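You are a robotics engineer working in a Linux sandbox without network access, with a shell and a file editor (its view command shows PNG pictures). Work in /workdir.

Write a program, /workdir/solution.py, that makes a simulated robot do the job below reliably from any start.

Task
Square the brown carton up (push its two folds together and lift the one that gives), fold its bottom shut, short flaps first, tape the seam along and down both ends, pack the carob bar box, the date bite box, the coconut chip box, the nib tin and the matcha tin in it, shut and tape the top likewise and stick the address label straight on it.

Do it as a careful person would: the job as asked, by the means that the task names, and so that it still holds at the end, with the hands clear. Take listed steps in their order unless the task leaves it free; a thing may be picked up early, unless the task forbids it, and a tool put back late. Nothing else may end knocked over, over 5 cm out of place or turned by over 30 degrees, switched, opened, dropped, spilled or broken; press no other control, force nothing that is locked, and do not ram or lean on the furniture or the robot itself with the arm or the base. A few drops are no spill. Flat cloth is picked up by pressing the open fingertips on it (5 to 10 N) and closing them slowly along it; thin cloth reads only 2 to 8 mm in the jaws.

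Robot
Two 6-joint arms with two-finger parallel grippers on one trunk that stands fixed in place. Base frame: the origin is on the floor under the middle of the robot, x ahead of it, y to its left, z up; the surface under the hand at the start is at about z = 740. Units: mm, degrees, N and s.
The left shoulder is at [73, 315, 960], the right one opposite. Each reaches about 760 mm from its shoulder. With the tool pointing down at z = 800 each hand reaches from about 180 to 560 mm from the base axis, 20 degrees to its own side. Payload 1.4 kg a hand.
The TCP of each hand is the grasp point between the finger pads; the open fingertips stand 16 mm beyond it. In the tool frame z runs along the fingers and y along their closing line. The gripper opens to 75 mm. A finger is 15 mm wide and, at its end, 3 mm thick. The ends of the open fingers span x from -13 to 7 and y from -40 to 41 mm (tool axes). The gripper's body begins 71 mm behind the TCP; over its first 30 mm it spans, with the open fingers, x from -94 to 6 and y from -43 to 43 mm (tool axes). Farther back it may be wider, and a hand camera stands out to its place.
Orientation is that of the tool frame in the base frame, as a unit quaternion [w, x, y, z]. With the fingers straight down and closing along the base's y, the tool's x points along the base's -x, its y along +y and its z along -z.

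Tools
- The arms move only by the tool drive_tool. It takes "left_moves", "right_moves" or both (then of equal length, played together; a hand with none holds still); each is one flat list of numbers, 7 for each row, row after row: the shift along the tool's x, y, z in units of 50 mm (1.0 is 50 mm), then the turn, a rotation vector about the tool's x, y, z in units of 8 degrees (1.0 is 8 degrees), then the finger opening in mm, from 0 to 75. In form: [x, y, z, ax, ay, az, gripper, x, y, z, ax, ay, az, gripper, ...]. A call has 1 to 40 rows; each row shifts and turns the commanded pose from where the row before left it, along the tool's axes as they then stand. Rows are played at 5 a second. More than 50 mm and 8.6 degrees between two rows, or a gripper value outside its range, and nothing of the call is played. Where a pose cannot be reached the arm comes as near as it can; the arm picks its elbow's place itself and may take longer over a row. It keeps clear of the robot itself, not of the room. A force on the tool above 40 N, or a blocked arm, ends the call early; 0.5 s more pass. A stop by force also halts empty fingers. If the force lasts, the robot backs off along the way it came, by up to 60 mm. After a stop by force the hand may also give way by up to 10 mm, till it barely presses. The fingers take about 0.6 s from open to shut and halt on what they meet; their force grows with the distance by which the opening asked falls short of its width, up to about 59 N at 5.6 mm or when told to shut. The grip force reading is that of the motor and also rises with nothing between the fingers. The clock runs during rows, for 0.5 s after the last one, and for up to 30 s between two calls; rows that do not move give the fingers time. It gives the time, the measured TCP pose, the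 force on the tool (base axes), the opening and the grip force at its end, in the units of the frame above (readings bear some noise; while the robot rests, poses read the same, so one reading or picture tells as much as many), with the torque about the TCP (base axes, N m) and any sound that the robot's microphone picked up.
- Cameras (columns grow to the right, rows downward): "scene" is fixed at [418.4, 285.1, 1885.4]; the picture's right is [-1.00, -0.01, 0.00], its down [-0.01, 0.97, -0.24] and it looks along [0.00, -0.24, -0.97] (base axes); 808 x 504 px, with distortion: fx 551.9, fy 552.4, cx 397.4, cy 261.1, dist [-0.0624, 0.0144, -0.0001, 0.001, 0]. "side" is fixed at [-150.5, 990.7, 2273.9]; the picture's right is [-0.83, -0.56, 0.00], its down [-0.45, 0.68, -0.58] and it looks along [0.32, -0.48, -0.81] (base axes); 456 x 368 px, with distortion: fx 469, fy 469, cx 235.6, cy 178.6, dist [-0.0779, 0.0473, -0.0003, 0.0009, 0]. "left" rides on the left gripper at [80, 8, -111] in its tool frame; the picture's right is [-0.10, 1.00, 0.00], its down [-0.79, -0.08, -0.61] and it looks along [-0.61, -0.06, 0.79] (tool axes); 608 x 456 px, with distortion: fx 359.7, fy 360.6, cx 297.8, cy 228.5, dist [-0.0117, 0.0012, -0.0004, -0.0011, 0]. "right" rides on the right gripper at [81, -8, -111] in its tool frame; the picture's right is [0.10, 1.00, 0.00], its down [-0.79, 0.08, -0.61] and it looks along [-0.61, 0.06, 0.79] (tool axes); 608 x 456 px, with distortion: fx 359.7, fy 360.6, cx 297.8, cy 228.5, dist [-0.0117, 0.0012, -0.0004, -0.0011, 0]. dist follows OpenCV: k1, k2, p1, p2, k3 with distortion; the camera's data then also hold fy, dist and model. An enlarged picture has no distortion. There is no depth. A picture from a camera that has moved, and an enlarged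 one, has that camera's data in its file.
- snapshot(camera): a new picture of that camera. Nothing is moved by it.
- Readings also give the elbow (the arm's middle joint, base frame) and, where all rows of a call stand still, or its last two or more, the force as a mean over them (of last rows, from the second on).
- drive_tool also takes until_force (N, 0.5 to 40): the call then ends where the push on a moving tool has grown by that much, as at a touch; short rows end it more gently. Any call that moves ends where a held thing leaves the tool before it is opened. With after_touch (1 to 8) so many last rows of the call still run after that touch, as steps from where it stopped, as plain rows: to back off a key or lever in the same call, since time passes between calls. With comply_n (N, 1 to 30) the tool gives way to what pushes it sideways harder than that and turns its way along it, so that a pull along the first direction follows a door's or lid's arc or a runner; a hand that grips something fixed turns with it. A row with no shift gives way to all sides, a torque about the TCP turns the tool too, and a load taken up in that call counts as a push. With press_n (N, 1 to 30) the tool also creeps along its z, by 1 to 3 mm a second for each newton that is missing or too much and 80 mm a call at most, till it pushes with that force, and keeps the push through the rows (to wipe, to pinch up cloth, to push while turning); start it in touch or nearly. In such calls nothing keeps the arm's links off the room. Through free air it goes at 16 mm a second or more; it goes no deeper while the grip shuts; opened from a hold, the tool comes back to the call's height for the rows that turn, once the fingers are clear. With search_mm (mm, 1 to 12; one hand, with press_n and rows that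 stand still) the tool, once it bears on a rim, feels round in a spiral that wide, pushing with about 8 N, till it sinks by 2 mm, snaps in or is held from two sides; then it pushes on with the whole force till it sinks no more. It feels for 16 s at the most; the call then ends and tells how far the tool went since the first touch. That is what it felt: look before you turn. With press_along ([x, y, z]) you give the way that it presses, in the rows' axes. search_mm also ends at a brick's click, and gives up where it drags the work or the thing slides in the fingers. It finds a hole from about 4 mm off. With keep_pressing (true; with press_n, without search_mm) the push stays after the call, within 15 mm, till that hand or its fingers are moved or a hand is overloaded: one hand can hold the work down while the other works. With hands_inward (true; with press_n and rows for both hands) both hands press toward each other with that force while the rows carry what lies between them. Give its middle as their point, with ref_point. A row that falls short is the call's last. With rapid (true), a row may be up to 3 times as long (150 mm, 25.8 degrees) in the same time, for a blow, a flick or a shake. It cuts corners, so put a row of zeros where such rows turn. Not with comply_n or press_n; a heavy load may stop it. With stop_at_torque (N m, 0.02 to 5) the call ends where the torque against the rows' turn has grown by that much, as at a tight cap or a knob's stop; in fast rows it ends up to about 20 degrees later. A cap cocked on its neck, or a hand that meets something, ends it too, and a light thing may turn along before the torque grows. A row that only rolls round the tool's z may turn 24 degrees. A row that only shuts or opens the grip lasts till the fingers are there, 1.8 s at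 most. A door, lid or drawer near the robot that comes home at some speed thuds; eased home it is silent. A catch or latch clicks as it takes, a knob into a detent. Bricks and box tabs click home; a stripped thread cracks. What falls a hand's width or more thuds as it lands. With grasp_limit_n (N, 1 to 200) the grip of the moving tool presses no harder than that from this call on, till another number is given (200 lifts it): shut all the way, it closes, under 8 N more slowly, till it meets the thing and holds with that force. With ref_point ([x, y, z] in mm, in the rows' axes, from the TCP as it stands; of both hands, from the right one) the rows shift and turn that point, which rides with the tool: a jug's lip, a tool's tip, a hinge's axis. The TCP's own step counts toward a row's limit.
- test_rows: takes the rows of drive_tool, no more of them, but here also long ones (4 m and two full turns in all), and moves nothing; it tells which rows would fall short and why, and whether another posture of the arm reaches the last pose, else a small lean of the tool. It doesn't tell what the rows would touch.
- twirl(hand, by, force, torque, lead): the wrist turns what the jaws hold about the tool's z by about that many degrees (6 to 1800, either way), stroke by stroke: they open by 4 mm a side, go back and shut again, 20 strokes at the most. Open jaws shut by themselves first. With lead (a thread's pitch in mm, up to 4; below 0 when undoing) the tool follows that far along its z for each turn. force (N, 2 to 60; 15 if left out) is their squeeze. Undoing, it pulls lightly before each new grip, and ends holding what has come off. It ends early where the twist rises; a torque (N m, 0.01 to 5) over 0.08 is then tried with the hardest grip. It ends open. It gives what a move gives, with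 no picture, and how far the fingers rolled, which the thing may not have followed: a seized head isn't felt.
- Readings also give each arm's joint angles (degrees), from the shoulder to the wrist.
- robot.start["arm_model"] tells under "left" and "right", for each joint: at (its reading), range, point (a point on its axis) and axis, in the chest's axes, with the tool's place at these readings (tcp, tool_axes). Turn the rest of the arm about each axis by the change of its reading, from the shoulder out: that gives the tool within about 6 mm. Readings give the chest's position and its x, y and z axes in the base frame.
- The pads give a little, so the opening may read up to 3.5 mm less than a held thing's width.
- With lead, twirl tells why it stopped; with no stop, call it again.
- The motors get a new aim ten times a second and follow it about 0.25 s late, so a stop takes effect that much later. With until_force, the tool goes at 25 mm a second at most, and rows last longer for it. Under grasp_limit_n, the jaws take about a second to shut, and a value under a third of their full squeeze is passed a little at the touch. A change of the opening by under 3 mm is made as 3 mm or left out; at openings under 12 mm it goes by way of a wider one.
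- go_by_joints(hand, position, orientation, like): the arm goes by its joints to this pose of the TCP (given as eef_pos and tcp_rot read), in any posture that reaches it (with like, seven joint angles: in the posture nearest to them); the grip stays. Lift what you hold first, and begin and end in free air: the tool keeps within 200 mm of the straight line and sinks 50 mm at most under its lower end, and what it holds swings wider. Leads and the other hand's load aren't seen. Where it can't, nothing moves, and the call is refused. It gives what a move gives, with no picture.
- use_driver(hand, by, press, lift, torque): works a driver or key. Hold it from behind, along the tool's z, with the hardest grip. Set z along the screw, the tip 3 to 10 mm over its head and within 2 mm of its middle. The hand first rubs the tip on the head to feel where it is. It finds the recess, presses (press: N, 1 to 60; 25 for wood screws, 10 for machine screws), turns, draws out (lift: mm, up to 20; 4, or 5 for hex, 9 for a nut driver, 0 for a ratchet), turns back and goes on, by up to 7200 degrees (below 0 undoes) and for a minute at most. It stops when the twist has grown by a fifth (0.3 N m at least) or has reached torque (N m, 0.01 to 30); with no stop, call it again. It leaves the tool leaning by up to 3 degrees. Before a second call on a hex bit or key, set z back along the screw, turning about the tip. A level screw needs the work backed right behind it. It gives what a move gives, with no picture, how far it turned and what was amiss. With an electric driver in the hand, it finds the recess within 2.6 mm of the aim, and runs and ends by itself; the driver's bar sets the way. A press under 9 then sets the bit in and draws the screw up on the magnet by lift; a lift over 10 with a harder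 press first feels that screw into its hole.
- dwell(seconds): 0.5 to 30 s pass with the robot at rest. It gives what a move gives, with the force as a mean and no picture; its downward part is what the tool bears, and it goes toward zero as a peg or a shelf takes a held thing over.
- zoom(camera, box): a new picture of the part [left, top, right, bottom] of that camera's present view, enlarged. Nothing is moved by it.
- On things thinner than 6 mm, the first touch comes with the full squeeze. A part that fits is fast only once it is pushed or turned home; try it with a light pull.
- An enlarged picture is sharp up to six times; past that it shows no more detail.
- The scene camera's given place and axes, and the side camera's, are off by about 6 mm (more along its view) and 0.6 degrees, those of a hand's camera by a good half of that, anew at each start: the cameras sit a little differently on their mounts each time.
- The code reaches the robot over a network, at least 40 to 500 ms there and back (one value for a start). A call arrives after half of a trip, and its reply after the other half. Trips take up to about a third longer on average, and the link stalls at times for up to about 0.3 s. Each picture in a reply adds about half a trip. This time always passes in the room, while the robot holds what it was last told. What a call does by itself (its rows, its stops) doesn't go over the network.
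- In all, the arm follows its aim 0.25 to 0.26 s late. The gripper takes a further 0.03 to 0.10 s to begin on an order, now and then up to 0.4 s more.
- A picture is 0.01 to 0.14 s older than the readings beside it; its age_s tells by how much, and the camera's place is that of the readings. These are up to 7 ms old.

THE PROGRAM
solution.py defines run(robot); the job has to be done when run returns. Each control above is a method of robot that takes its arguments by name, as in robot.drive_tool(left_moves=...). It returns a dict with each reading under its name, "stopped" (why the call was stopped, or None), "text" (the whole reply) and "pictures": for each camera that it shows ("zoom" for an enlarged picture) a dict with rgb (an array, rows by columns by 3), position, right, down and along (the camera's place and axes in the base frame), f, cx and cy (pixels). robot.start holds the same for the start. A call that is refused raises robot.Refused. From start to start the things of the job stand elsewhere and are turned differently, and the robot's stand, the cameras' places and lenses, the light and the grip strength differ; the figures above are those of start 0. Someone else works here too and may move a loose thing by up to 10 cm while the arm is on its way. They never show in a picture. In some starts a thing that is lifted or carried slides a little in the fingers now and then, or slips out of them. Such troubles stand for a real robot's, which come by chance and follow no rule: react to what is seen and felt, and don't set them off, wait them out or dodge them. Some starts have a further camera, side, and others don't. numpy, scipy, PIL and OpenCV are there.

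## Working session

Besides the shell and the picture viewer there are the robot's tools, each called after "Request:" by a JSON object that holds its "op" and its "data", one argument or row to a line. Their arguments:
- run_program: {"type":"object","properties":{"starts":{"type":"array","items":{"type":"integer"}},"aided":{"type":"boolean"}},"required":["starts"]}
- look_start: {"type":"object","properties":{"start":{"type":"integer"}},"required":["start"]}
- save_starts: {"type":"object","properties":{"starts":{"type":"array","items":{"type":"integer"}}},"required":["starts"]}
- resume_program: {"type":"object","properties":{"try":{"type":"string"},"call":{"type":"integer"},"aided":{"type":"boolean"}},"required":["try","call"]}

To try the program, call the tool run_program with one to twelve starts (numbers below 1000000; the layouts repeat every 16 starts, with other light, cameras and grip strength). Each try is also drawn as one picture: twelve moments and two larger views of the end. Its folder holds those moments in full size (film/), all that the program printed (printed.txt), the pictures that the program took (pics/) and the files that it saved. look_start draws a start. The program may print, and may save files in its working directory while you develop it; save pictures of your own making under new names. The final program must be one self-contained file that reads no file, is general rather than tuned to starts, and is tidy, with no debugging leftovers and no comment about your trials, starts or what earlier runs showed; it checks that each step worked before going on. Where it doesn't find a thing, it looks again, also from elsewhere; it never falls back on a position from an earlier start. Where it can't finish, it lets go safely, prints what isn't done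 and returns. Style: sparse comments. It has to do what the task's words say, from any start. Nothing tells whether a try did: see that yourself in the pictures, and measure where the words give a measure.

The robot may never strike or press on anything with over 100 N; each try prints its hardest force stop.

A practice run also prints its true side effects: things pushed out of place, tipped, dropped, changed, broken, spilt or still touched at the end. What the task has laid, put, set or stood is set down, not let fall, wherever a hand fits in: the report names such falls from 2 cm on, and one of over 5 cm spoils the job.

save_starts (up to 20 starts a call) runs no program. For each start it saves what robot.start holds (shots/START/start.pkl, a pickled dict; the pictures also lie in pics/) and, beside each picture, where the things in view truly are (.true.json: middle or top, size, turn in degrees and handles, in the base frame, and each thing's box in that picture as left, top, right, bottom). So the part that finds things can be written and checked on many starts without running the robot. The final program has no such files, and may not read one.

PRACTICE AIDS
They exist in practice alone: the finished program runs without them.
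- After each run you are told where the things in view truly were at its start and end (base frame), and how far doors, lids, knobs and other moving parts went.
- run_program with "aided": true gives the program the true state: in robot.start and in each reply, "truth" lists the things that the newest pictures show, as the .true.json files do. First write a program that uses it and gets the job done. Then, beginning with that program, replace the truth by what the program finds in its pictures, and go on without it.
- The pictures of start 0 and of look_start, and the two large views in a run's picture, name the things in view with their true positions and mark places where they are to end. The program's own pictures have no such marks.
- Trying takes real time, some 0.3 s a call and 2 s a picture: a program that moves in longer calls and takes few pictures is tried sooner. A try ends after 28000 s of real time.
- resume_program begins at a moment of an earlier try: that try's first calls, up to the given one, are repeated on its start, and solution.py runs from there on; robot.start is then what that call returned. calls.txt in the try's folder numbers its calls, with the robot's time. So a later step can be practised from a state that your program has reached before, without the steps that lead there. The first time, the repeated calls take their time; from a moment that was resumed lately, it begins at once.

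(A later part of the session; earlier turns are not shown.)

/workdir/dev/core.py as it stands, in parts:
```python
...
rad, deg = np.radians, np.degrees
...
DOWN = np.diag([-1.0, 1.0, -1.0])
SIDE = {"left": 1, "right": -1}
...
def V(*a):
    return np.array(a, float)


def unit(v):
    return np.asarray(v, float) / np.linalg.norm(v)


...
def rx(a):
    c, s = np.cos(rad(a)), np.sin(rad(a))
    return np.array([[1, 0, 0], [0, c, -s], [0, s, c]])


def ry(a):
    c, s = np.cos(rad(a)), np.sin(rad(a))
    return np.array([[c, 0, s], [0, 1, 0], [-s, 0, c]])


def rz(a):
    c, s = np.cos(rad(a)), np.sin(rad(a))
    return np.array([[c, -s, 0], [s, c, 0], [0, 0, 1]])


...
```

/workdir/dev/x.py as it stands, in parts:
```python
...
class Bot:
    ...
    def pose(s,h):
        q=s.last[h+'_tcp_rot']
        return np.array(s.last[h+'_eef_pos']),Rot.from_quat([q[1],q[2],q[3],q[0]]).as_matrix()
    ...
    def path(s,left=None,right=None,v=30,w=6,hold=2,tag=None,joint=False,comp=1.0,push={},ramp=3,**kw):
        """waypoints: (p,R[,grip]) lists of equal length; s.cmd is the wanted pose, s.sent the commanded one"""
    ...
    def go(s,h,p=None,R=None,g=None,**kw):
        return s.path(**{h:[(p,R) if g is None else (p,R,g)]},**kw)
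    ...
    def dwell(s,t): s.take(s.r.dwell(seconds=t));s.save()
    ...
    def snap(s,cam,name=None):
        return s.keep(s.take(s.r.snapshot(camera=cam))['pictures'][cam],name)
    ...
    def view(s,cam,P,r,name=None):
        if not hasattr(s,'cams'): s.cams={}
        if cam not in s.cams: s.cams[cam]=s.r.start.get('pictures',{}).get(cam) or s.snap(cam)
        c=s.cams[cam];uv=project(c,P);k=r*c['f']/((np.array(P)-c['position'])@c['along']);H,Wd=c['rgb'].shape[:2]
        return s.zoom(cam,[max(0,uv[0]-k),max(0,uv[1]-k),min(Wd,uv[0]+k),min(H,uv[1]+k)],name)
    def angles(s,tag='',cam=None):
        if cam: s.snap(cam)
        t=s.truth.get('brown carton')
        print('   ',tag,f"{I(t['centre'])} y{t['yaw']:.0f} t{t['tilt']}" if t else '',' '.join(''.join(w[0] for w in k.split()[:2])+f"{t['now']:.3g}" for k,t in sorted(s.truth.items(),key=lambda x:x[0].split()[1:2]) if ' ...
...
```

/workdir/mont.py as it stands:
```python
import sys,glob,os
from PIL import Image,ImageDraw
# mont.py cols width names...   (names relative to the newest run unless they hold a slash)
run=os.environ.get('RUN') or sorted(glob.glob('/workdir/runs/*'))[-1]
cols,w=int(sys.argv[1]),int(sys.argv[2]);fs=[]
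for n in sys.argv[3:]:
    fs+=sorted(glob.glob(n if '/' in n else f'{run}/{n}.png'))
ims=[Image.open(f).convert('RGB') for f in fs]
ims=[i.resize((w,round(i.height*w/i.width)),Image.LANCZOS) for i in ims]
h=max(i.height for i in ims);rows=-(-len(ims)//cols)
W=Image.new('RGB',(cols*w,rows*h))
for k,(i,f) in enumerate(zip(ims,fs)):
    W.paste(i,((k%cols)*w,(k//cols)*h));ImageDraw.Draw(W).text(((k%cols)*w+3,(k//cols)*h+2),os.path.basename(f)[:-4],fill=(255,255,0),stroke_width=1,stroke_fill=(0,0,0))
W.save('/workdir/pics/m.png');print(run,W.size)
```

Request:
{"op": "run_program", "data": {
  "starts": [9],
  "aided": true
}}

```text
start 9: the program ran to its end; ended at 71 s after 46 calls; force stops 0; side effects: none; picture: runs/010_start9/film.png
truly, at the start (base frame, mm): brown carton middle [396.0, -24.0, 742.0], turned -99.0 degrees; carob bar box middle [319.0, 270.0, 764.0], turned -92.0 degrees; brown carton inside top [352.0, -18.0, 818.0], turned -99.0 degrees; date bite box middle [399.0, 267.0, 766.0], turned -92.0 degrees; coconut chip box middle [474.0, 265.0, 766.0], turned -92.0 degrees; nib tin middle [547.0, 308.0, 767.0], turned -92.0 degrees; matcha tin middle [544.0, 218.0, 767.0], turned -92.0 degrees; address label middle [749.0, -386.0, 815.0], turned -64.0 degrees; brown carton front bottom flap middle [308.0, -11.0, 742.0], turned to 0.0 degrees (shut 90.0, open 0.0); brown carton left bottom flap middle [317.0, 23.0, 748.0], turned to 0.0 degrees (shut 90.0, open 0.0); brown carton back bottom flap middle [285.0, -159.0, 751.0], turned to 0.0 degrees (shut 90.0, open 0.0); brown carton left wall middle [401.0, 10.0, 748.0], turned to 2.0 degrees (shut 90.0, open 0.0); brown carton back wall middle [373.0, -172.0, 751.0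], turned to 178.0 degrees (shut 90.0, open 0.0); brown carton front top flap middle [484.0, -38.0, 742.0], turned to 0.0 degrees (shut 90.0, open 0.0); brown carton left top flap middle [485.0, -3.0, 748.0], turned to 0.0 degrees (shut 90.0, open 0.0); brown carton back top flap middle [461.0, -186.0, 751.0], turned to 0.0 degrees (shut 90.0, open 0.0)
truly, at the end (base frame, mm): brown carton middle [404.0, 67.0, 742.0], turned -96.0 degrees; carob bar box middle [317.0, 280.0, 764.0], turned -94.0 degrees; brown carton inside top [359.0, 72.0, 818.0], turned -96.0 degrees; date bite box middle [397.0, 275.0, 766.0], turned -94.0 degrees; coconut chip box middle [472.0, 270.0, 766.0], turned -94.0 degrees; nib tin middle [547.0, 310.0, 767.0], turned -94.0 degrees; matcha tin middle [541.0, 220.0, 767.0], turned -94.0 degrees; address label middle [749.0, -386.0, 815.0], turned -64.0 degrees; brown carton left wall middle [408.0, 102.0, 748.0], turned to 2.0 degrees (shut 90.0, open 0.0); brown carton left top flap middle [492.0, 93.0, 748.0], turned to 0.0 degrees (shut 90.0, open 0.0); snack board middle [427.0, 273.0, 744.0], turned -94.0 degrees; brown carton right wall middle [384.0, -117.0, 744.0], turned to 2.0 degrees (shut 90.0, open 0.0); brown carton front top flap middle [492.0, 57.0, 742.0], turned to 0.0 degrees (shut 90.0, open 0.0); brown carton left bottom flap middle [323.0, 111.0, 748.0], turned to 0.3 degrees (shut 90.0, open 0.0); brown carton right bottom flap middle [299.0, -108.0, 744.0], turned to -0.0 degrees (shut 90.0, open 0.0); brown carton front bottom flap middle [315.0, 77.0, 742.0], turned to 0.1 degrees (shut 90.0, open 0.0)
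truly, parts that move: brown carton front bottom flap turns from 90 (shut) to 0 (open) degrees: 0 at the start, 0 to 0.1 on the way, 0.1 at the end; brown carton left bottom flap turns from 90 (shut) to 0 (open) degrees: 0 at the start, 0 to 0.3 on the way, 0.3 at the end; brown carton back bottom flap turns from 90 (shut) to 0 (open) degrees: 0 at the start, 0 to 0 on the way, 0 at the end; brown carton left wall turns from 90 (shut) to 0 (open) degrees: 2 at the start, 2 to 2 on the way, 2 at the end; brown carton back wall turns from 90 (shut) to 0 (open) degrees: 178 at the start, 178 to 178 on the way, 178 at the end; brown carton front top flap turns from 90 (shut) to 0 (open) degrees: 0 at the start, 0 to 0 on the way, 0 at the end; brown carton left top flap turns from 90 (shut) to 0 (open) degrees: 0 at the start, 0 to 0 on the way, 0 at the end; brown carton back top flap turns from 90 (shut) to 0 (open) degrees: 0 at the start, 0 to 0 on the way, 0 at the end
[tl] #3 | l 408,109,757 e0,0,0 r1 F0,1,1 w0 STOP touch
[tr] #4 | r 350,-294,756 e0,0,0 r0 F1,-1,2 w0 STOP touch
[in] #6 | l 421,98,763 e9,1,6 r0 F-5,2,3 w0 | r 355,-283,757 e3,-1,0 r1 F-5,-2,2 w0
[push] #7 | l 399,58,779 e-13,-39,22 r9 F-4,2,2 w0 | r 362,-230,764 e10,53,7 r12 F-3,-2,1 w0
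     403,30,742 y-98 t0 fb0 lb0 bb0 rb-0 ft0 lt0 bt0 lw2 bw178 rw2
[z15] #10 | r 363,-228,780 e11,54,8 r13 F0,-1,-4 w0
     403,30,742 y-98 t0 fb0 lb0 bb0 rb-0 ft0 lt0 bt0 lw2 bw178 rw2
[z40] #12 | r 362,-222,806 e9,55,9 r13 F0,-1,-3 w0
     403,30,742 y-98 t0 fb0 lb0 rb-0 ft0 lt0 lw2 bw178 rw2
[tl] #18 | l 424,162,756 e0,0,0 r1 F0,0,0 w0 STOP touch
[tr] #19 | r 356,-248,752 e0,0,0 r1 F2,-1,0 w0 STOP touch
[in] #21 | l 429,150,766 e11,-2,10 r1 F6,1,-3 w0 | r 370,-239,762 e8,0,6 r1 F-4,0,3 w0
[push] #22 | l 411,108,783 e-6,-43,27 r9 F5,1,-3 w0 | r 366,-203,779 e3,36,23 r9 F-3,0,2 w0
     404,37,742 y-98 t0 fb0 lb0 rb-0 lt0 rt-0 lw2 bw178 rw2
[z15] #25 | r 363,-202,792 e1,37,21 r10 F0,-1,-4 w0
     404,37,742 y-98 t0 fb0 lb0 rb-0 lt0 rt-0 lw2 bw178 rw2
[z40] #27 | r 362,-197,818 e-1,37,22 r10 F0,-1,-4 w0
     404,37,742 y-98 t0 fb0 lb0 rb-0 ft0 lt0 rt-0 lw2 bw178 rw2
[tl] #33 | l 438,170,769 e0,0,0 r0 F0,0,2 w0 STOP touch
[tr] #34 | r 357,-240,754 e0,0,0 r3 F0,-1,0 w0 STOP touch
[in] #36 | l 431,157,771 e13,-4,0 r1 F6,2,-2 w0 | r 366,-229,755 e3,1,0 r1 F-4,-1,3 w0
[push] #37 | l 414,122,784 e-5,-39,13 r8 F4,1,-2 w0 | r 374,-204,766 e10,25,11 r6 F-2,-5,1 w0
     407,61,743 y-96 t1 fb-0 lb0 rb-0 ft0 lt0 rt-0 lw2 bw178 rw2
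[z15] #40 | r 372,-204,780 e9,26,10 r6 F1,-5,-4 w0
     406,61,747 y-97 t3 fb-0 lb0.1 rb-0 ft0 lt0 lw2 bw178 rw2
[z40] #42 | r 375,-199,807 e10,26,12 r6 F1,-6,-1 w0
     407,64,755 y-96 t7 fb-0 lb0.3 rb-0 ft0 lt0 lw2 bw178 rw2
```

```bash
cd /workdir; cat > solution.py <<'E'
import sys;sys.path.insert(0,'/workdir/dev')
from x import *
def run(robot):
    b=Bot(robot)
    C=rz(-9);o=V(396,-24,740)
    P=lambda x,y,z:o+C@V(x,y,z)
    for k,(al,ar) in enumerate([(28,-8),(28,8),(20,25)]):
        RL=C@rx(-al)@ry(-10)@DOWN;RR=C@rx(ar)@ry(-10)@DOWN
        tl=lambda p:p-RL@V(0,0,16);tr=lambda p:p-RR@V(0,0,16)
        if k==0:b.path(left=[(tl(P(0,125,170)),RL,0)],right=[(tr(P(0,-275,170)),RR,0)],joint=True)
        b.path(left=[(tl(P(0,120,30)),RL,0),(tl(P(0,120,-4)),RL,0)],right=[(tr(P(0,-270,30)),RR,0),(tr(P(0,-270,-4)),RR,0)],v=15)
        pl=tl(P(0,110,0));pl[2]=b.pose('left')[0][2];pr=tr(P(0,-260,0));pr[2]=b.pose('right')[0][2]
        b.path(left=[(pl,RL)],right=[(pr,RR)],v=4,push={'left':C@V(0,-3,-2),'right':C@V(0,3,-1)})
        b.path(left=[(pl,RL)],right=[(pr,RR)],hold=8,ramp=6,push={'left':C@V(0,-18,-4),'right':C@V(0,18,0)},tag='push')
        b.snap('left',f'l{k}');b.angles()
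        for z in (12,35):
            b.go('right',pr+C@V(0,z*z/300,z),v=3,tag=f'z{z}');b.snap('right',f'r{k}_{z}');b.angles()
        if b.truth['left wall']['now']>6: break
        b.go('right',pr+V(0,0,3),v=5)
        b.path(left=[(pl+C@V(0,12,3),RL)],right=[(pr+C@V(0,-12,3),RR)],hold=4,push={'left':V(0,0,0),'right':V(0,0,0)})
        b.snap('scene');t=b.truth.get('brown carton')
        if t and t['seen']==b.calls: C=rz(t['yaw']+90);o=V(*t['centre'][:2],740)
E
```

```text
(no output)
```

Request:
{"op": "run_program", "data": {
  "starts": [9],
  "aided": true
}}

```text
start 9: the program ran to its end; ended at 53 s after 34 calls; force stops 0; side effects: none; picture: runs/011_start9/film.png
truly, at the start (base frame, mm): brown carton middle [396.0, -24.0, 742.0], turned -99.0 degrees; carob bar box middle [319.0, 270.0, 764.0], turned -92.0 degrees; brown carton inside top [352.0, -18.0, 818.0], turned -99.0 degrees; date bite box middle [399.0, 267.0, 766.0], turned -92.0 degrees; coconut chip box middle [474.0, 265.0, 766.0], turned -92.0 degrees; nib tin middle [547.0, 308.0, 767.0], turned -92.0 degrees; matcha tin middle [544.0, 218.0, 767.0], turned -92.0 degrees; address label middle [749.0, -386.0, 815.0], turned -64.0 degrees; brown carton front bottom flap middle [308.0, -11.0, 742.0], turned to 0.0 degrees (shut 90.0, open 0.0); brown carton left bottom flap middle [317.0, 23.0, 748.0], turned to 0.0 degrees (shut 90.0, open 0.0); brown carton back bottom flap middle [285.0, -159.0, 751.0], turned to 0.0 degrees (shut 90.0, open 0.0); brown carton left wall middle [401.0, 10.0, 748.0], turned to 2.0 degrees (shut 90.0, open 0.0); brown carton back wall middle [373.0, -172.0, 751.0], turned to 178.0 degrees (shut 90.0, open 0.0); brown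 carton front top flap middle [484.0, -38.0, 742.0], turned to 0.0 degrees (shut 90.0, open 0.0); brown carton left top flap middle [485.0, -3.0, 748.0], turned to 0.0 degrees (shut 90.0, open 0.0); brown carton back top flap middle [461.0, -186.0, 751.0], turned to 0.0 degrees (shut 90.0, open 0.0)
truly, at the end (base frame, mm): brown carton middle [382.0, -14.0, 742.0], turned -95.0 degrees; carob bar box middle [319.0, 270.0, 764.0], turned -92.0 degrees; brown carton inside top [337.0, -11.0, 819.0], turned -95.0 degrees; date bite box middle [399.0, 267.0, 766.0], turned -92.0 degrees; coconut chip box middle [474.0, 265.0, 766.0], turned -92.0 degrees; nib tin middle [547.0, 308.0, 767.0], turned -92.0 degrees; matcha tin middle [544.0, 218.0, 767.0], turned -92.0 degrees; address label middle [749.0, -386.0, 815.0], turned -64.0 degrees; brown carton left wall middle [384.0, 21.0, 748.0], turned to 2.0 degrees (shut 90.0, open 0.0); brown carton right wall middle [367.0, -199.0, 744.0], turned to 2.0 degrees (shut 90.0, open 0.0); brown carton right bottom flap middle [282.0, -192.0, 744.0], turned to -0.0 degrees (shut 90.0, open 0.0); brown carton left bottom flap middle [300.0, 28.0, 748.0], turned to 0.0 degrees (shut 90.0, open 0.0); brown carton left top flap middle [469.0, 14.0, 748.0], turned to 0.0 degrees (shut 90.0, open 0.0); brown carton back wall middle [370.0, -163.0, 751.0], turned to 178.0 degrees (shut 90.0, open 0.0); brown carton back bottom flap middle [281.0, -156.0, 751.0], turned to 0.0 degrees (shut 90.0, open 0.0); brown carton front bottom flap middle [293.0, -7.0, 742.0], turned to -0.0 degrees (shut 90.0, open 0.0)
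truly, parts that move: brown carton front bottom flap turns from 90 (shut) to 0 (open) degrees: 0 at the start, 0 to 0 on the way, -0 at the end; brown carton left bottom flap turns from 90 (shut) to 0 (open) degrees: 0 at the start, 0 to 0 on the way, 0 at the end; brown carton back bottom flap turns from 90 (shut) to 0 (open) degrees: 0 at the start, 0 to 0 on the way, 0 at the end; brown carton left wall turns from 90 (shut) to 0 (open) degrees: 2 at the start, 2 to 2.1 on the way, 2 at the end; brown carton back wall turns from 90 (shut) to 0 (open) degrees: 178 at the start, 177.9 to 178 on the way, 178 at the end; brown carton front top flap turns from 90 (shut) to 0 (open) degrees: 0 at the start, 0 to 0 on the way, 0 at the end; brown carton left top flap turns from 90 (shut) to 0 (open) degrees: 0 at the start, 0 to 0 on the way, 0 at the end; brown carton back top flap turns from 90 (shut) to 0 (open) degrees: 0 at the start, 0 to 0 on the way, 0 at the end
[push] #4 | l 402,89,760 e-9,-4,2 r1 F1,17,1 w0 | r 348,-273,760 e-5,5,4 r2 F-3,-16,-2 w0
     393,-21,742 y-99 t0 fb0 lb0 bb0 ft0 lt0 bt0 lw2.1 bw178
[z12] #6 | r 345,-273,768 e-8,5,0 r2 F-2,-15,-4 w0
     392,-21,744 y-100 t1 fb0 lb0 bb0 rb-0 ft0 lt0 bt0 lw2.1 bw178
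[z35] #8 | r 344,-270,792 e-9,4,2 r2 F-2,-17,-2 w0
     391,-21,752 y-100 t5 fb0 lb0 bb0 rb-0 ft0 lt0 bt0 lw2.1 bw178 rw2.1
[push] #15 | l 394,92,760 e-9,-5,3 r2 F1,16,1 w0 | r 350,-274,760 e0,5,5 r1 F-5,-15,-1 w0
     391,-18,742 y-97 t0 fb0 lb0 bb0 rb-0 lt0 lw2 bw178 rw2
[z12] #17 | r 349,-274,767 e-1,5,0 r1 F-2,-15,-4 w0
     390,-18,744 y-97 t1 fb0 lb0 bb0 rb-0 lt0 lw2.1 bw178 rw2.1
[z35] #19 | r 348,-272,791 e-3,4,1 r1 F-2,-17,-3 w0
     390,-17,751 y-97 t5 fb0 lb0 bb0 rb-0 lt0 lw2.1 bw178 rw2.1
[push] #26 | l 388,90,763 e-8,-9,6 r1 F0,15,0 w0 | r 344,-279,756 e-5,2,2 r1 F0,-19,3 w0
     383,-18,742 y-96 t0 fb0 lb0 bb0 rb-0 lt0 lw2 bw178 rw2
[z12] #28 | r 351,-278,764 e2,2,-2 r0 F-2,-15,-4 w0
     384,-17,744 y-95 t1 fb0 lb0 bb0 rb-0 lt0 lw2 bw178 rw2
[z35] #30 | r 357,-276,789 e7,0,1 r1 F-2,-16,-3 w0
     385,-16,752 y-94 t5 fb0 lb0 bb0 rb-0 lt0 lw2 bw178 rw2
```

```bash
cd /workdir; cat > solution.py <<'E'
import sys;sys.path.insert(0,'/workdir/dev')
from x import *
def run(robot):
    b=Bot(robot)
    C=rz(-9);o=V(396,-24,740)
    P=lambda x,y,z:o+C@V(x,y,z)
    for k,(al,ar,h,H) in enumerate([(30,-5,'right',33),(8,25,'left',30)]):
        RL=C@rx(-al)@ry(-10)@DOWN;RR=C@rx(ar)@ry(-10)@DOWN
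        tl=lambda p:p-RL@V(0,0,16);tr=lambda p:p-RR@V(0,0,16)
        if k==0:b.path(left=[(tl(P(0,125,170)),RL,0)],right=[(tr(P(0,-275,170)),RR,0)],joint=True)
        b.path(left=[(tl(P(0,120,30)),RL,0),(tl(P(0,120,-4)),RL,0)],right=[(tr(P(0,-270,30)),RR,0),(tr(P(0,-270,-4)),RR,0)],v=15)
        pl=tl(P(0,110,0));pl[2]=b.pose('left')[0][2];pr=tr(P(0,-260,0));pr[2]=b.pose('right')[0][2]+4*k
        b.path(left=[(pl,RL)],right=[(pr,RR)],v=4,push={'left':C@V(0,-4,-4),'right':C@V(0,4,-1+k)})
        b.path(left=[(pl,RL)],right=[(pr,RR)],hold=12,ramp=10,push={'left':C@V(0,-H,-8+6*k),'right':C@V(0,H,-2*k)},tag='push')
        b.snap('left',f'l{k}');b.angles()
        p=b.cmd[h][0]
        for z in (8,18,35):
            b.go(h,p+C@V(0,-SIDE[h]*z*z/300,z),v=2,tag=f'z{z}');b.snap('right',f'r{k}_{z}');b.angles()
        if b.truth['left wall']['now']>6: break
        b.go(h,p+V(0,0,3),v=5)
        b.path(left=[(pl+C@V(0,12,3),RL)],right=[(pr+C@V(0,-12,3),RR)],hold=8,ramp=8,push={'left':V(0,0,0),'right':V(0,0,0)})
        b.snap('scene');t=b.truth.get('brown carton')
        if t and t['seen']==b.calls: C=rz(t['yaw']+90);o=V(*t['centre'][:2],740)
E
```

```text
(no output)
```

Request:
{"op": "run_program", "data": {
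  "starts": [9],
  "aided": true
}}

```text
start 9: the program ran to its end; ended at 21 s after 11 calls; force stops 0; side effects: parcel is still touched; parcel back is still touched; picture: runs/012_start9/film.png
truly, at the start (base frame, mm): brown carton middle [396.0, -24.0, 742.0], turned -99.0 degrees; carob bar box middle [319.0, 270.0, 764.0], turned -92.0 degrees; brown carton inside top [352.0, -18.0, 818.0], turned -99.0 degrees; date bite box middle [399.0, 267.0, 766.0], turned -92.0 degrees; coconut chip box middle [474.0, 265.0, 766.0], turned -92.0 degrees; nib tin middle [547.0, 308.0, 767.0], turned -92.0 degrees; matcha tin middle [544.0, 218.0, 767.0], turned -92.0 degrees; address label middle [749.0, -386.0, 815.0], turned -64.0 degrees; brown carton front bottom flap middle [308.0, -11.0, 742.0], turned to 0.0 degrees (shut 90.0, open 0.0); brown carton left bottom flap middle [317.0, 23.0, 748.0], turned to 0.0 degrees (shut 90.0, open 0.0); brown carton back bottom flap middle [285.0, -159.0, 751.0], turned to 0.0 degrees (shut 90.0, open 0.0); brown carton left wall middle [401.0, 10.0, 748.0], turned to 2.0 degrees (shut 90.0, open 0.0); brown carton back wall middle [373.0, -172.0, 751.0], turned to 178.0 degrees (shut 90.0, open 0.0); brown carton front top flap middle [484.0, -38.0, 742.0], turned to 0.0 degrees (shut 90.0, open 0.0); brown carton left top flap middle [485.0, -3.0, 748.0], turned to 0.0 degrees (shut 90.0, open 0.0); brown carton back top flap middle [461.0, -186.0, 751.0], turned to 0.0 degrees (shut 90.0, open 0.0)
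truly, at the end (base frame, mm): brown carton middle [382.0, -20.0, 742.0], turned -99.0 degrees; carob bar box middle [319.0, 270.0, 764.0], turned -92.0 degrees; brown carton inside top [338.0, -13.0, 818.0], turned -99.0 degrees; date bite box middle [399.0, 267.0, 766.0], turned -92.0 degrees; coconut chip box middle [474.0, 265.0, 766.0], turned -92.0 degrees; nib tin middle [547.0, 308.0, 767.0], turned -92.0 degrees; matcha tin middle [544.0, 218.0, 767.0], turned -92.0 degrees; address label middle [749.0, -386.0, 815.0], turned -64.0 degrees; brown carton left wall middle [389.0, 18.0, 768.0], turned to 17.4 degrees (shut 90.0, open 0.0); brown carton right wall middle [352.0, -200.0, 764.0], turned to 17.4 degrees (shut 90.0, open 0.0); brown carton left bottom flap middle [305.0, 32.0, 768.0], turned to 0.0 degrees (shut 90.0, open 0.0); brown carton right bottom flap middle [269.0, -186.0, 764.0], turned to -0.0 degrees (shut 90.0, open 0.0); brown carton back wall middle [359.0, -161.0, 791.0], turned to 162.6 degrees (shut 90.0, open 0.0); brown carton left top flap middle [472.0, 4.0, 768.0], turned to 0.0 degrees (shut 90.0, open 0.0); brown carton back bottom flap middle [271.0, -147.0, 791.0], turned to 0.0 degrees (shut 90.0, open 0.0); brown carton front bottom flap middle [295.0, -6.0, 742.0], turned to 0.0 degrees (shut 90.0, open 0.0)
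truly, parts that move: brown carton front bottom flap turns from 90 (shut) to 0 (open) degrees: 0 at the start, 0 to 0 on the way, 0 at the end; brown carton left bottom flap turns from 90 (shut) to 0 (open) degrees: 0 at the start, 0 to 0 on the way, 0 at the end; brown carton back bottom flap turns from 90 (shut) to 0 (open) degrees: 0 at the start, 0 to 0 on the way, 0 at the end; brown carton left wall turns from 90 (shut) to 0 (open) degrees: 2 at the start, 2 to 17.4 on the way, 17.4 at the end; brown carton back wall turns from 90 (shut) to 0 (open) degrees: 178 at the start, 162.6 to 178 on the way, 162.6 at the end; brown carton front top flap turns from 90 (shut) to 0 (open) degrees: 0 at the start, 0 to 0 on the way, 0 at the end; brown carton left top flap turns from 90 (shut) to 0 (open) degrees: 0 at the start, 0 to 0 on the way, 0 at the end; brown carton back top flap turns from 90 (shut) to 0 (open) degrees: 0 at the start, 0 to 0 on the way, 0 at the end
[push] #4 | l 397,86,760 e-14,-7,3 r3 F2,28,4 w0 | r 339,-268,761 e-14,11,6 r4 F-6,-27,-1 w0
     387,-20,742 y-100 t0 fb0 lb0 bb0 ft0 lt0 bt0 lw2.6 bw177
[z8] #6 | r 336,-268,766 e-17,10,3 r4 F-4,-27,-3 w0
     384,-20,742 y-100 t0 fb0 lb0 bb0 rb-0 ft0 lt0 bt0 lw4.6 bw175 rw4.6
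[z18] #8 | r 336,-267,777 e-17,11,4 r4 F-5,-26,-1 w0
     382,-20,742 y-99 t0 fb0 lb0 bb0 rb-0 ft0 lt0 bt0 lw8.9 bw171 rw8.9
[z35] #10 | r 337,-263,799 e-17,12,9 r4 F-5,-24,1 w0
     382,-20,742 y-99 t0 fb0 lb0 bb0 rb-0 lt0 lw17.4 bw163 rw17.4
```

```bash
cd /workdir; cat > solution.py <<'E'
import sys;sys.path.insert(0,'/workdir/dev')
from x import *
def run(robot):
    b=Bot(robot)
    C=rz(-9);pl,RL=b.pose('left');pr,RR=b.pose('right')
    RL=b.cmd['left'][1];RR=b.cmd['right'][1]
    arc=lambda t:C@V(0,-150*np.cos(rad(t)),150*np.sin(rad(t)))
    c=pr-arc(17.4)
    for k,(t0,t1,H) in enumerate([(18,30,8),(30,60,4),(60,90,3),(90,100,3)]):
        F=lambda t:H*unit(V(0,220+150*np.cos(rad(t)),-150*np.sin(rad(t))))
        b.path(left=[(pl,RL)],right=[(c+arc(t),RR) for t in np.arange(t0+3,t1+1,3)],push={'left':C@V(0,-H*.5,-3),'right':C@F(t1)},ramp=4,tag=f't{t1}')
        b.view('scene',V(380,-50,800),220,f's{k}');b.angles()
    b.go('right',c+arc(100)+C@V(0,-60,10),v=6,push={'right':V(0,0,0)},tag='rel');b.angles(cam='scene')
    b.dwell(10);b.view('scene',V(380,-50,800),220,f's4');b.angles()
E
```

```text
(no output)
```

Request:
{"op": "resume_program", "data": {
  "try": "012_start9",
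  "call": 10,
  "aided": true
}}

```text
start 9: the program ran to its end; ended at 45 s after 13 calls; force stops 0; side effects: none; picture: runs/013_start9/film.png
truly, at the start (base frame, mm): brown carton middle [396.0, -24.0, 742.0], turned -99.0 degrees; carob bar box middle [319.0, 270.0, 764.0], turned -92.0 degrees; brown carton inside top [352.0, -18.0, 818.0], turned -99.0 degrees; date bite box middle [399.0, 267.0, 766.0], turned -92.0 degrees; coconut chip box middle [474.0, 265.0, 766.0], turned -92.0 degrees; nib tin middle [547.0, 308.0, 767.0], turned -92.0 degrees; matcha tin middle [544.0, 218.0, 767.0], turned -92.0 degrees; address label middle [749.0, -386.0, 815.0], turned -64.0 degrees; brown carton front bottom flap middle [308.0, -11.0, 742.0], turned to 0.0 degrees (shut 90.0, open 0.0); brown carton left bottom flap middle [317.0, 23.0, 748.0], turned to 0.0 degrees (shut 90.0, open 0.0); brown carton back bottom flap middle [285.0, -159.0, 751.0], turned to 0.0 degrees (shut 90.0, open 0.0); brown carton left wall middle [401.0, 10.0, 748.0], turned to 2.0 degrees (shut 90.0, open 0.0); brown carton back wall middle [373.0, -172.0, 751.0], turned to 178.0 degrees (shut 90.0, open 0.0); brown carton front top flap middle [484.0, -38.0, 742.0], turned to 0.0 degrees (shut 90.0, open 0.0); brown carton left top flap middle [485.0, -3.0, 748.0], turned to 0.0 degrees (shut 90.0, open 0.0); brown carton back top flap middle [461.0, -186.0, 751.0], turned to 0.0 degrees (shut 90.0, open 0.0)
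truly, at the end (base frame, mm): brown carton middle [348.0, -140.0, 742.0], turned -98.0 degrees; carob bar box middle [319.0, 270.0, 764.0], turned -92.0 degrees; brown carton inside top [304.0, -133.0, 818.0], turned -98.0 degrees; date bite box middle [399.0, 267.0, 766.0], turned -92.0 degrees; coconut chip box middle [474.0, 265.0, 766.0], turned -92.0 degrees; nib tin middle [547.0, 308.0, 767.0], turned -92.0 degrees; matcha tin middle [544.0, 218.0, 767.0], turned -92.0 degrees; address label middle [749.0, -386.0, 815.0], turned -64.0 degrees; brown carton left wall middle [363.0, -35.0, 819.0], turned to 85.6 degrees (shut 90.0, open 0.0); brown carton left bottom flap middle [279.0, -22.0, 819.0], turned to 0.0 degrees (shut 90.0, open 0.0); brown carton back wall middle [346.0, -151.0, 895.0], turned to 94.4 degrees (shut 90.0, open 0.0); brown carton left top flap middle [447.0, -48.0, 819.0], turned to 1.3 degrees (shut 90.0, open 0.0); brown carton back top flap middle [434.0, -164.0, 896.0], turned to -0.9 degrees (shut 90.0, open 0.0); brown carton back bottom flap middle [259.0, -138.0, 895.0], turned to 0.3 degrees (shut 90.0, open 0.0); brown carton front bottom flap middle [260.0, -127.0, 742.0], turned to 0.9 degrees (shut 90.0, open 0.0); brown carton front top flap middle [436.0, -153.0, 743.0], turned to 1.2 degrees (shut 90.0, open 0.0)
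truly, parts that move: brown carton front bottom flap turns from 90 (shut) to 0 (open) degrees: 0 at the start, 0 to 1.3 on the way, 0.9 at the end; brown carton left bottom flap turns from 90 (shut) to 0 (open) degrees: 0 at the start, 0 to 0 on the way, 0 at the end; brown carton back bottom flap turns from 90 (shut) to 0 (open) degrees: 0 at the start, 0 to 0.3 on the way, 0.3 at the end; brown carton left wall turns from 90 (shut) to 0 (open) degrees: 2 at the start, 2 to 135 on the way, 85.6 at the end; brown carton back wall turns from 90 (shut) to 0 (open) degrees: 178 at the start, 45 to 178 on the way, 94.4 at the end; brown carton front top flap turns from 90 (shut) to 0 (open) degrees: 0 at the start, 0 to 1.2 on the way, 1.2 at the end; brown carton left top flap turns from 90 (shut) to 0 (open) degrees: 0 at the start, 0 to 14.1 on the way, 1.3 at the end; brown carton back top flap turns from 90 (shut) to 0 (open) degrees: 0 at the start, -0.9 to 0.1 on the way, -0.9 at the end
NO STATE
[t30] #1 | l 392,84,760 e0,-2,0 r0 F7,28,5 w0 | r 346,-216,875 e8,34,46 r14 F-7,-23,15 w0
     365,-104,754 y-94 t6 lb0 bb0.1 fb1.3 rb-0.1 lt14.1 bt0.1 ft0 rt-0.1 lw118 bw62 rw118
[t60] #4 | l 354,9,793 e-39,-76,33 r21 F0,8,0 w0 | r 352,-150,922 e5,45,38 r23 F-3,-10,-2 w0
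     353,-133,801 y-99 t4 lb0 bb0.1 fb1.3 rb-0.1 lt3.7 bt0.1 ft0.7 rt-0.1 lw135 bw45 rw135
[t90] #6 | l 344,-2,795 e-49,-87,35 r23 F-3,2,2 w0 | r 367,-65,993 e8,56,89 r31 F-6,-3,-3 w0
     348,-140,742 y-98 t0 lb0 bb0.3 fb0.9 rb-0.1 lt1.3 bt-0.9 ft1.2 rt-0.1 lw85.6 bw94.4 rw135
[t100] #8 | l 344,-2,795 e-49,-87,35 r23 F-3,1,2 w0 | r 370,-44,1003 e7,54,101 r31 F-5,-4,-5 w0
     348,-140,742 y-98 t0 lb0 bb0.3 fb0.9 lt1.3 bt-0.9 ft1.2 lw85.6 bw94.4
[rel] #10 | r 368,-108,979 e14,46,67 r30 F6,3,2 w0
     348,-140,742 y-98 t0 lb0 bb0.3 fb0.9 lt1.3 bt-0.9 ft1.2 lw85.6 bw94.4
     348,-140,742 y-98 t0 lb0 bb0.3 fb0.9 lt1.3 bt-0.9 ft1.2 lw85.6 bw94.4
```

```bash
cd /workdir; python3 mont.py 3 500 s1 s3 s4
```

```text
/workdir/runs/013_start9 (1500, 314)
```

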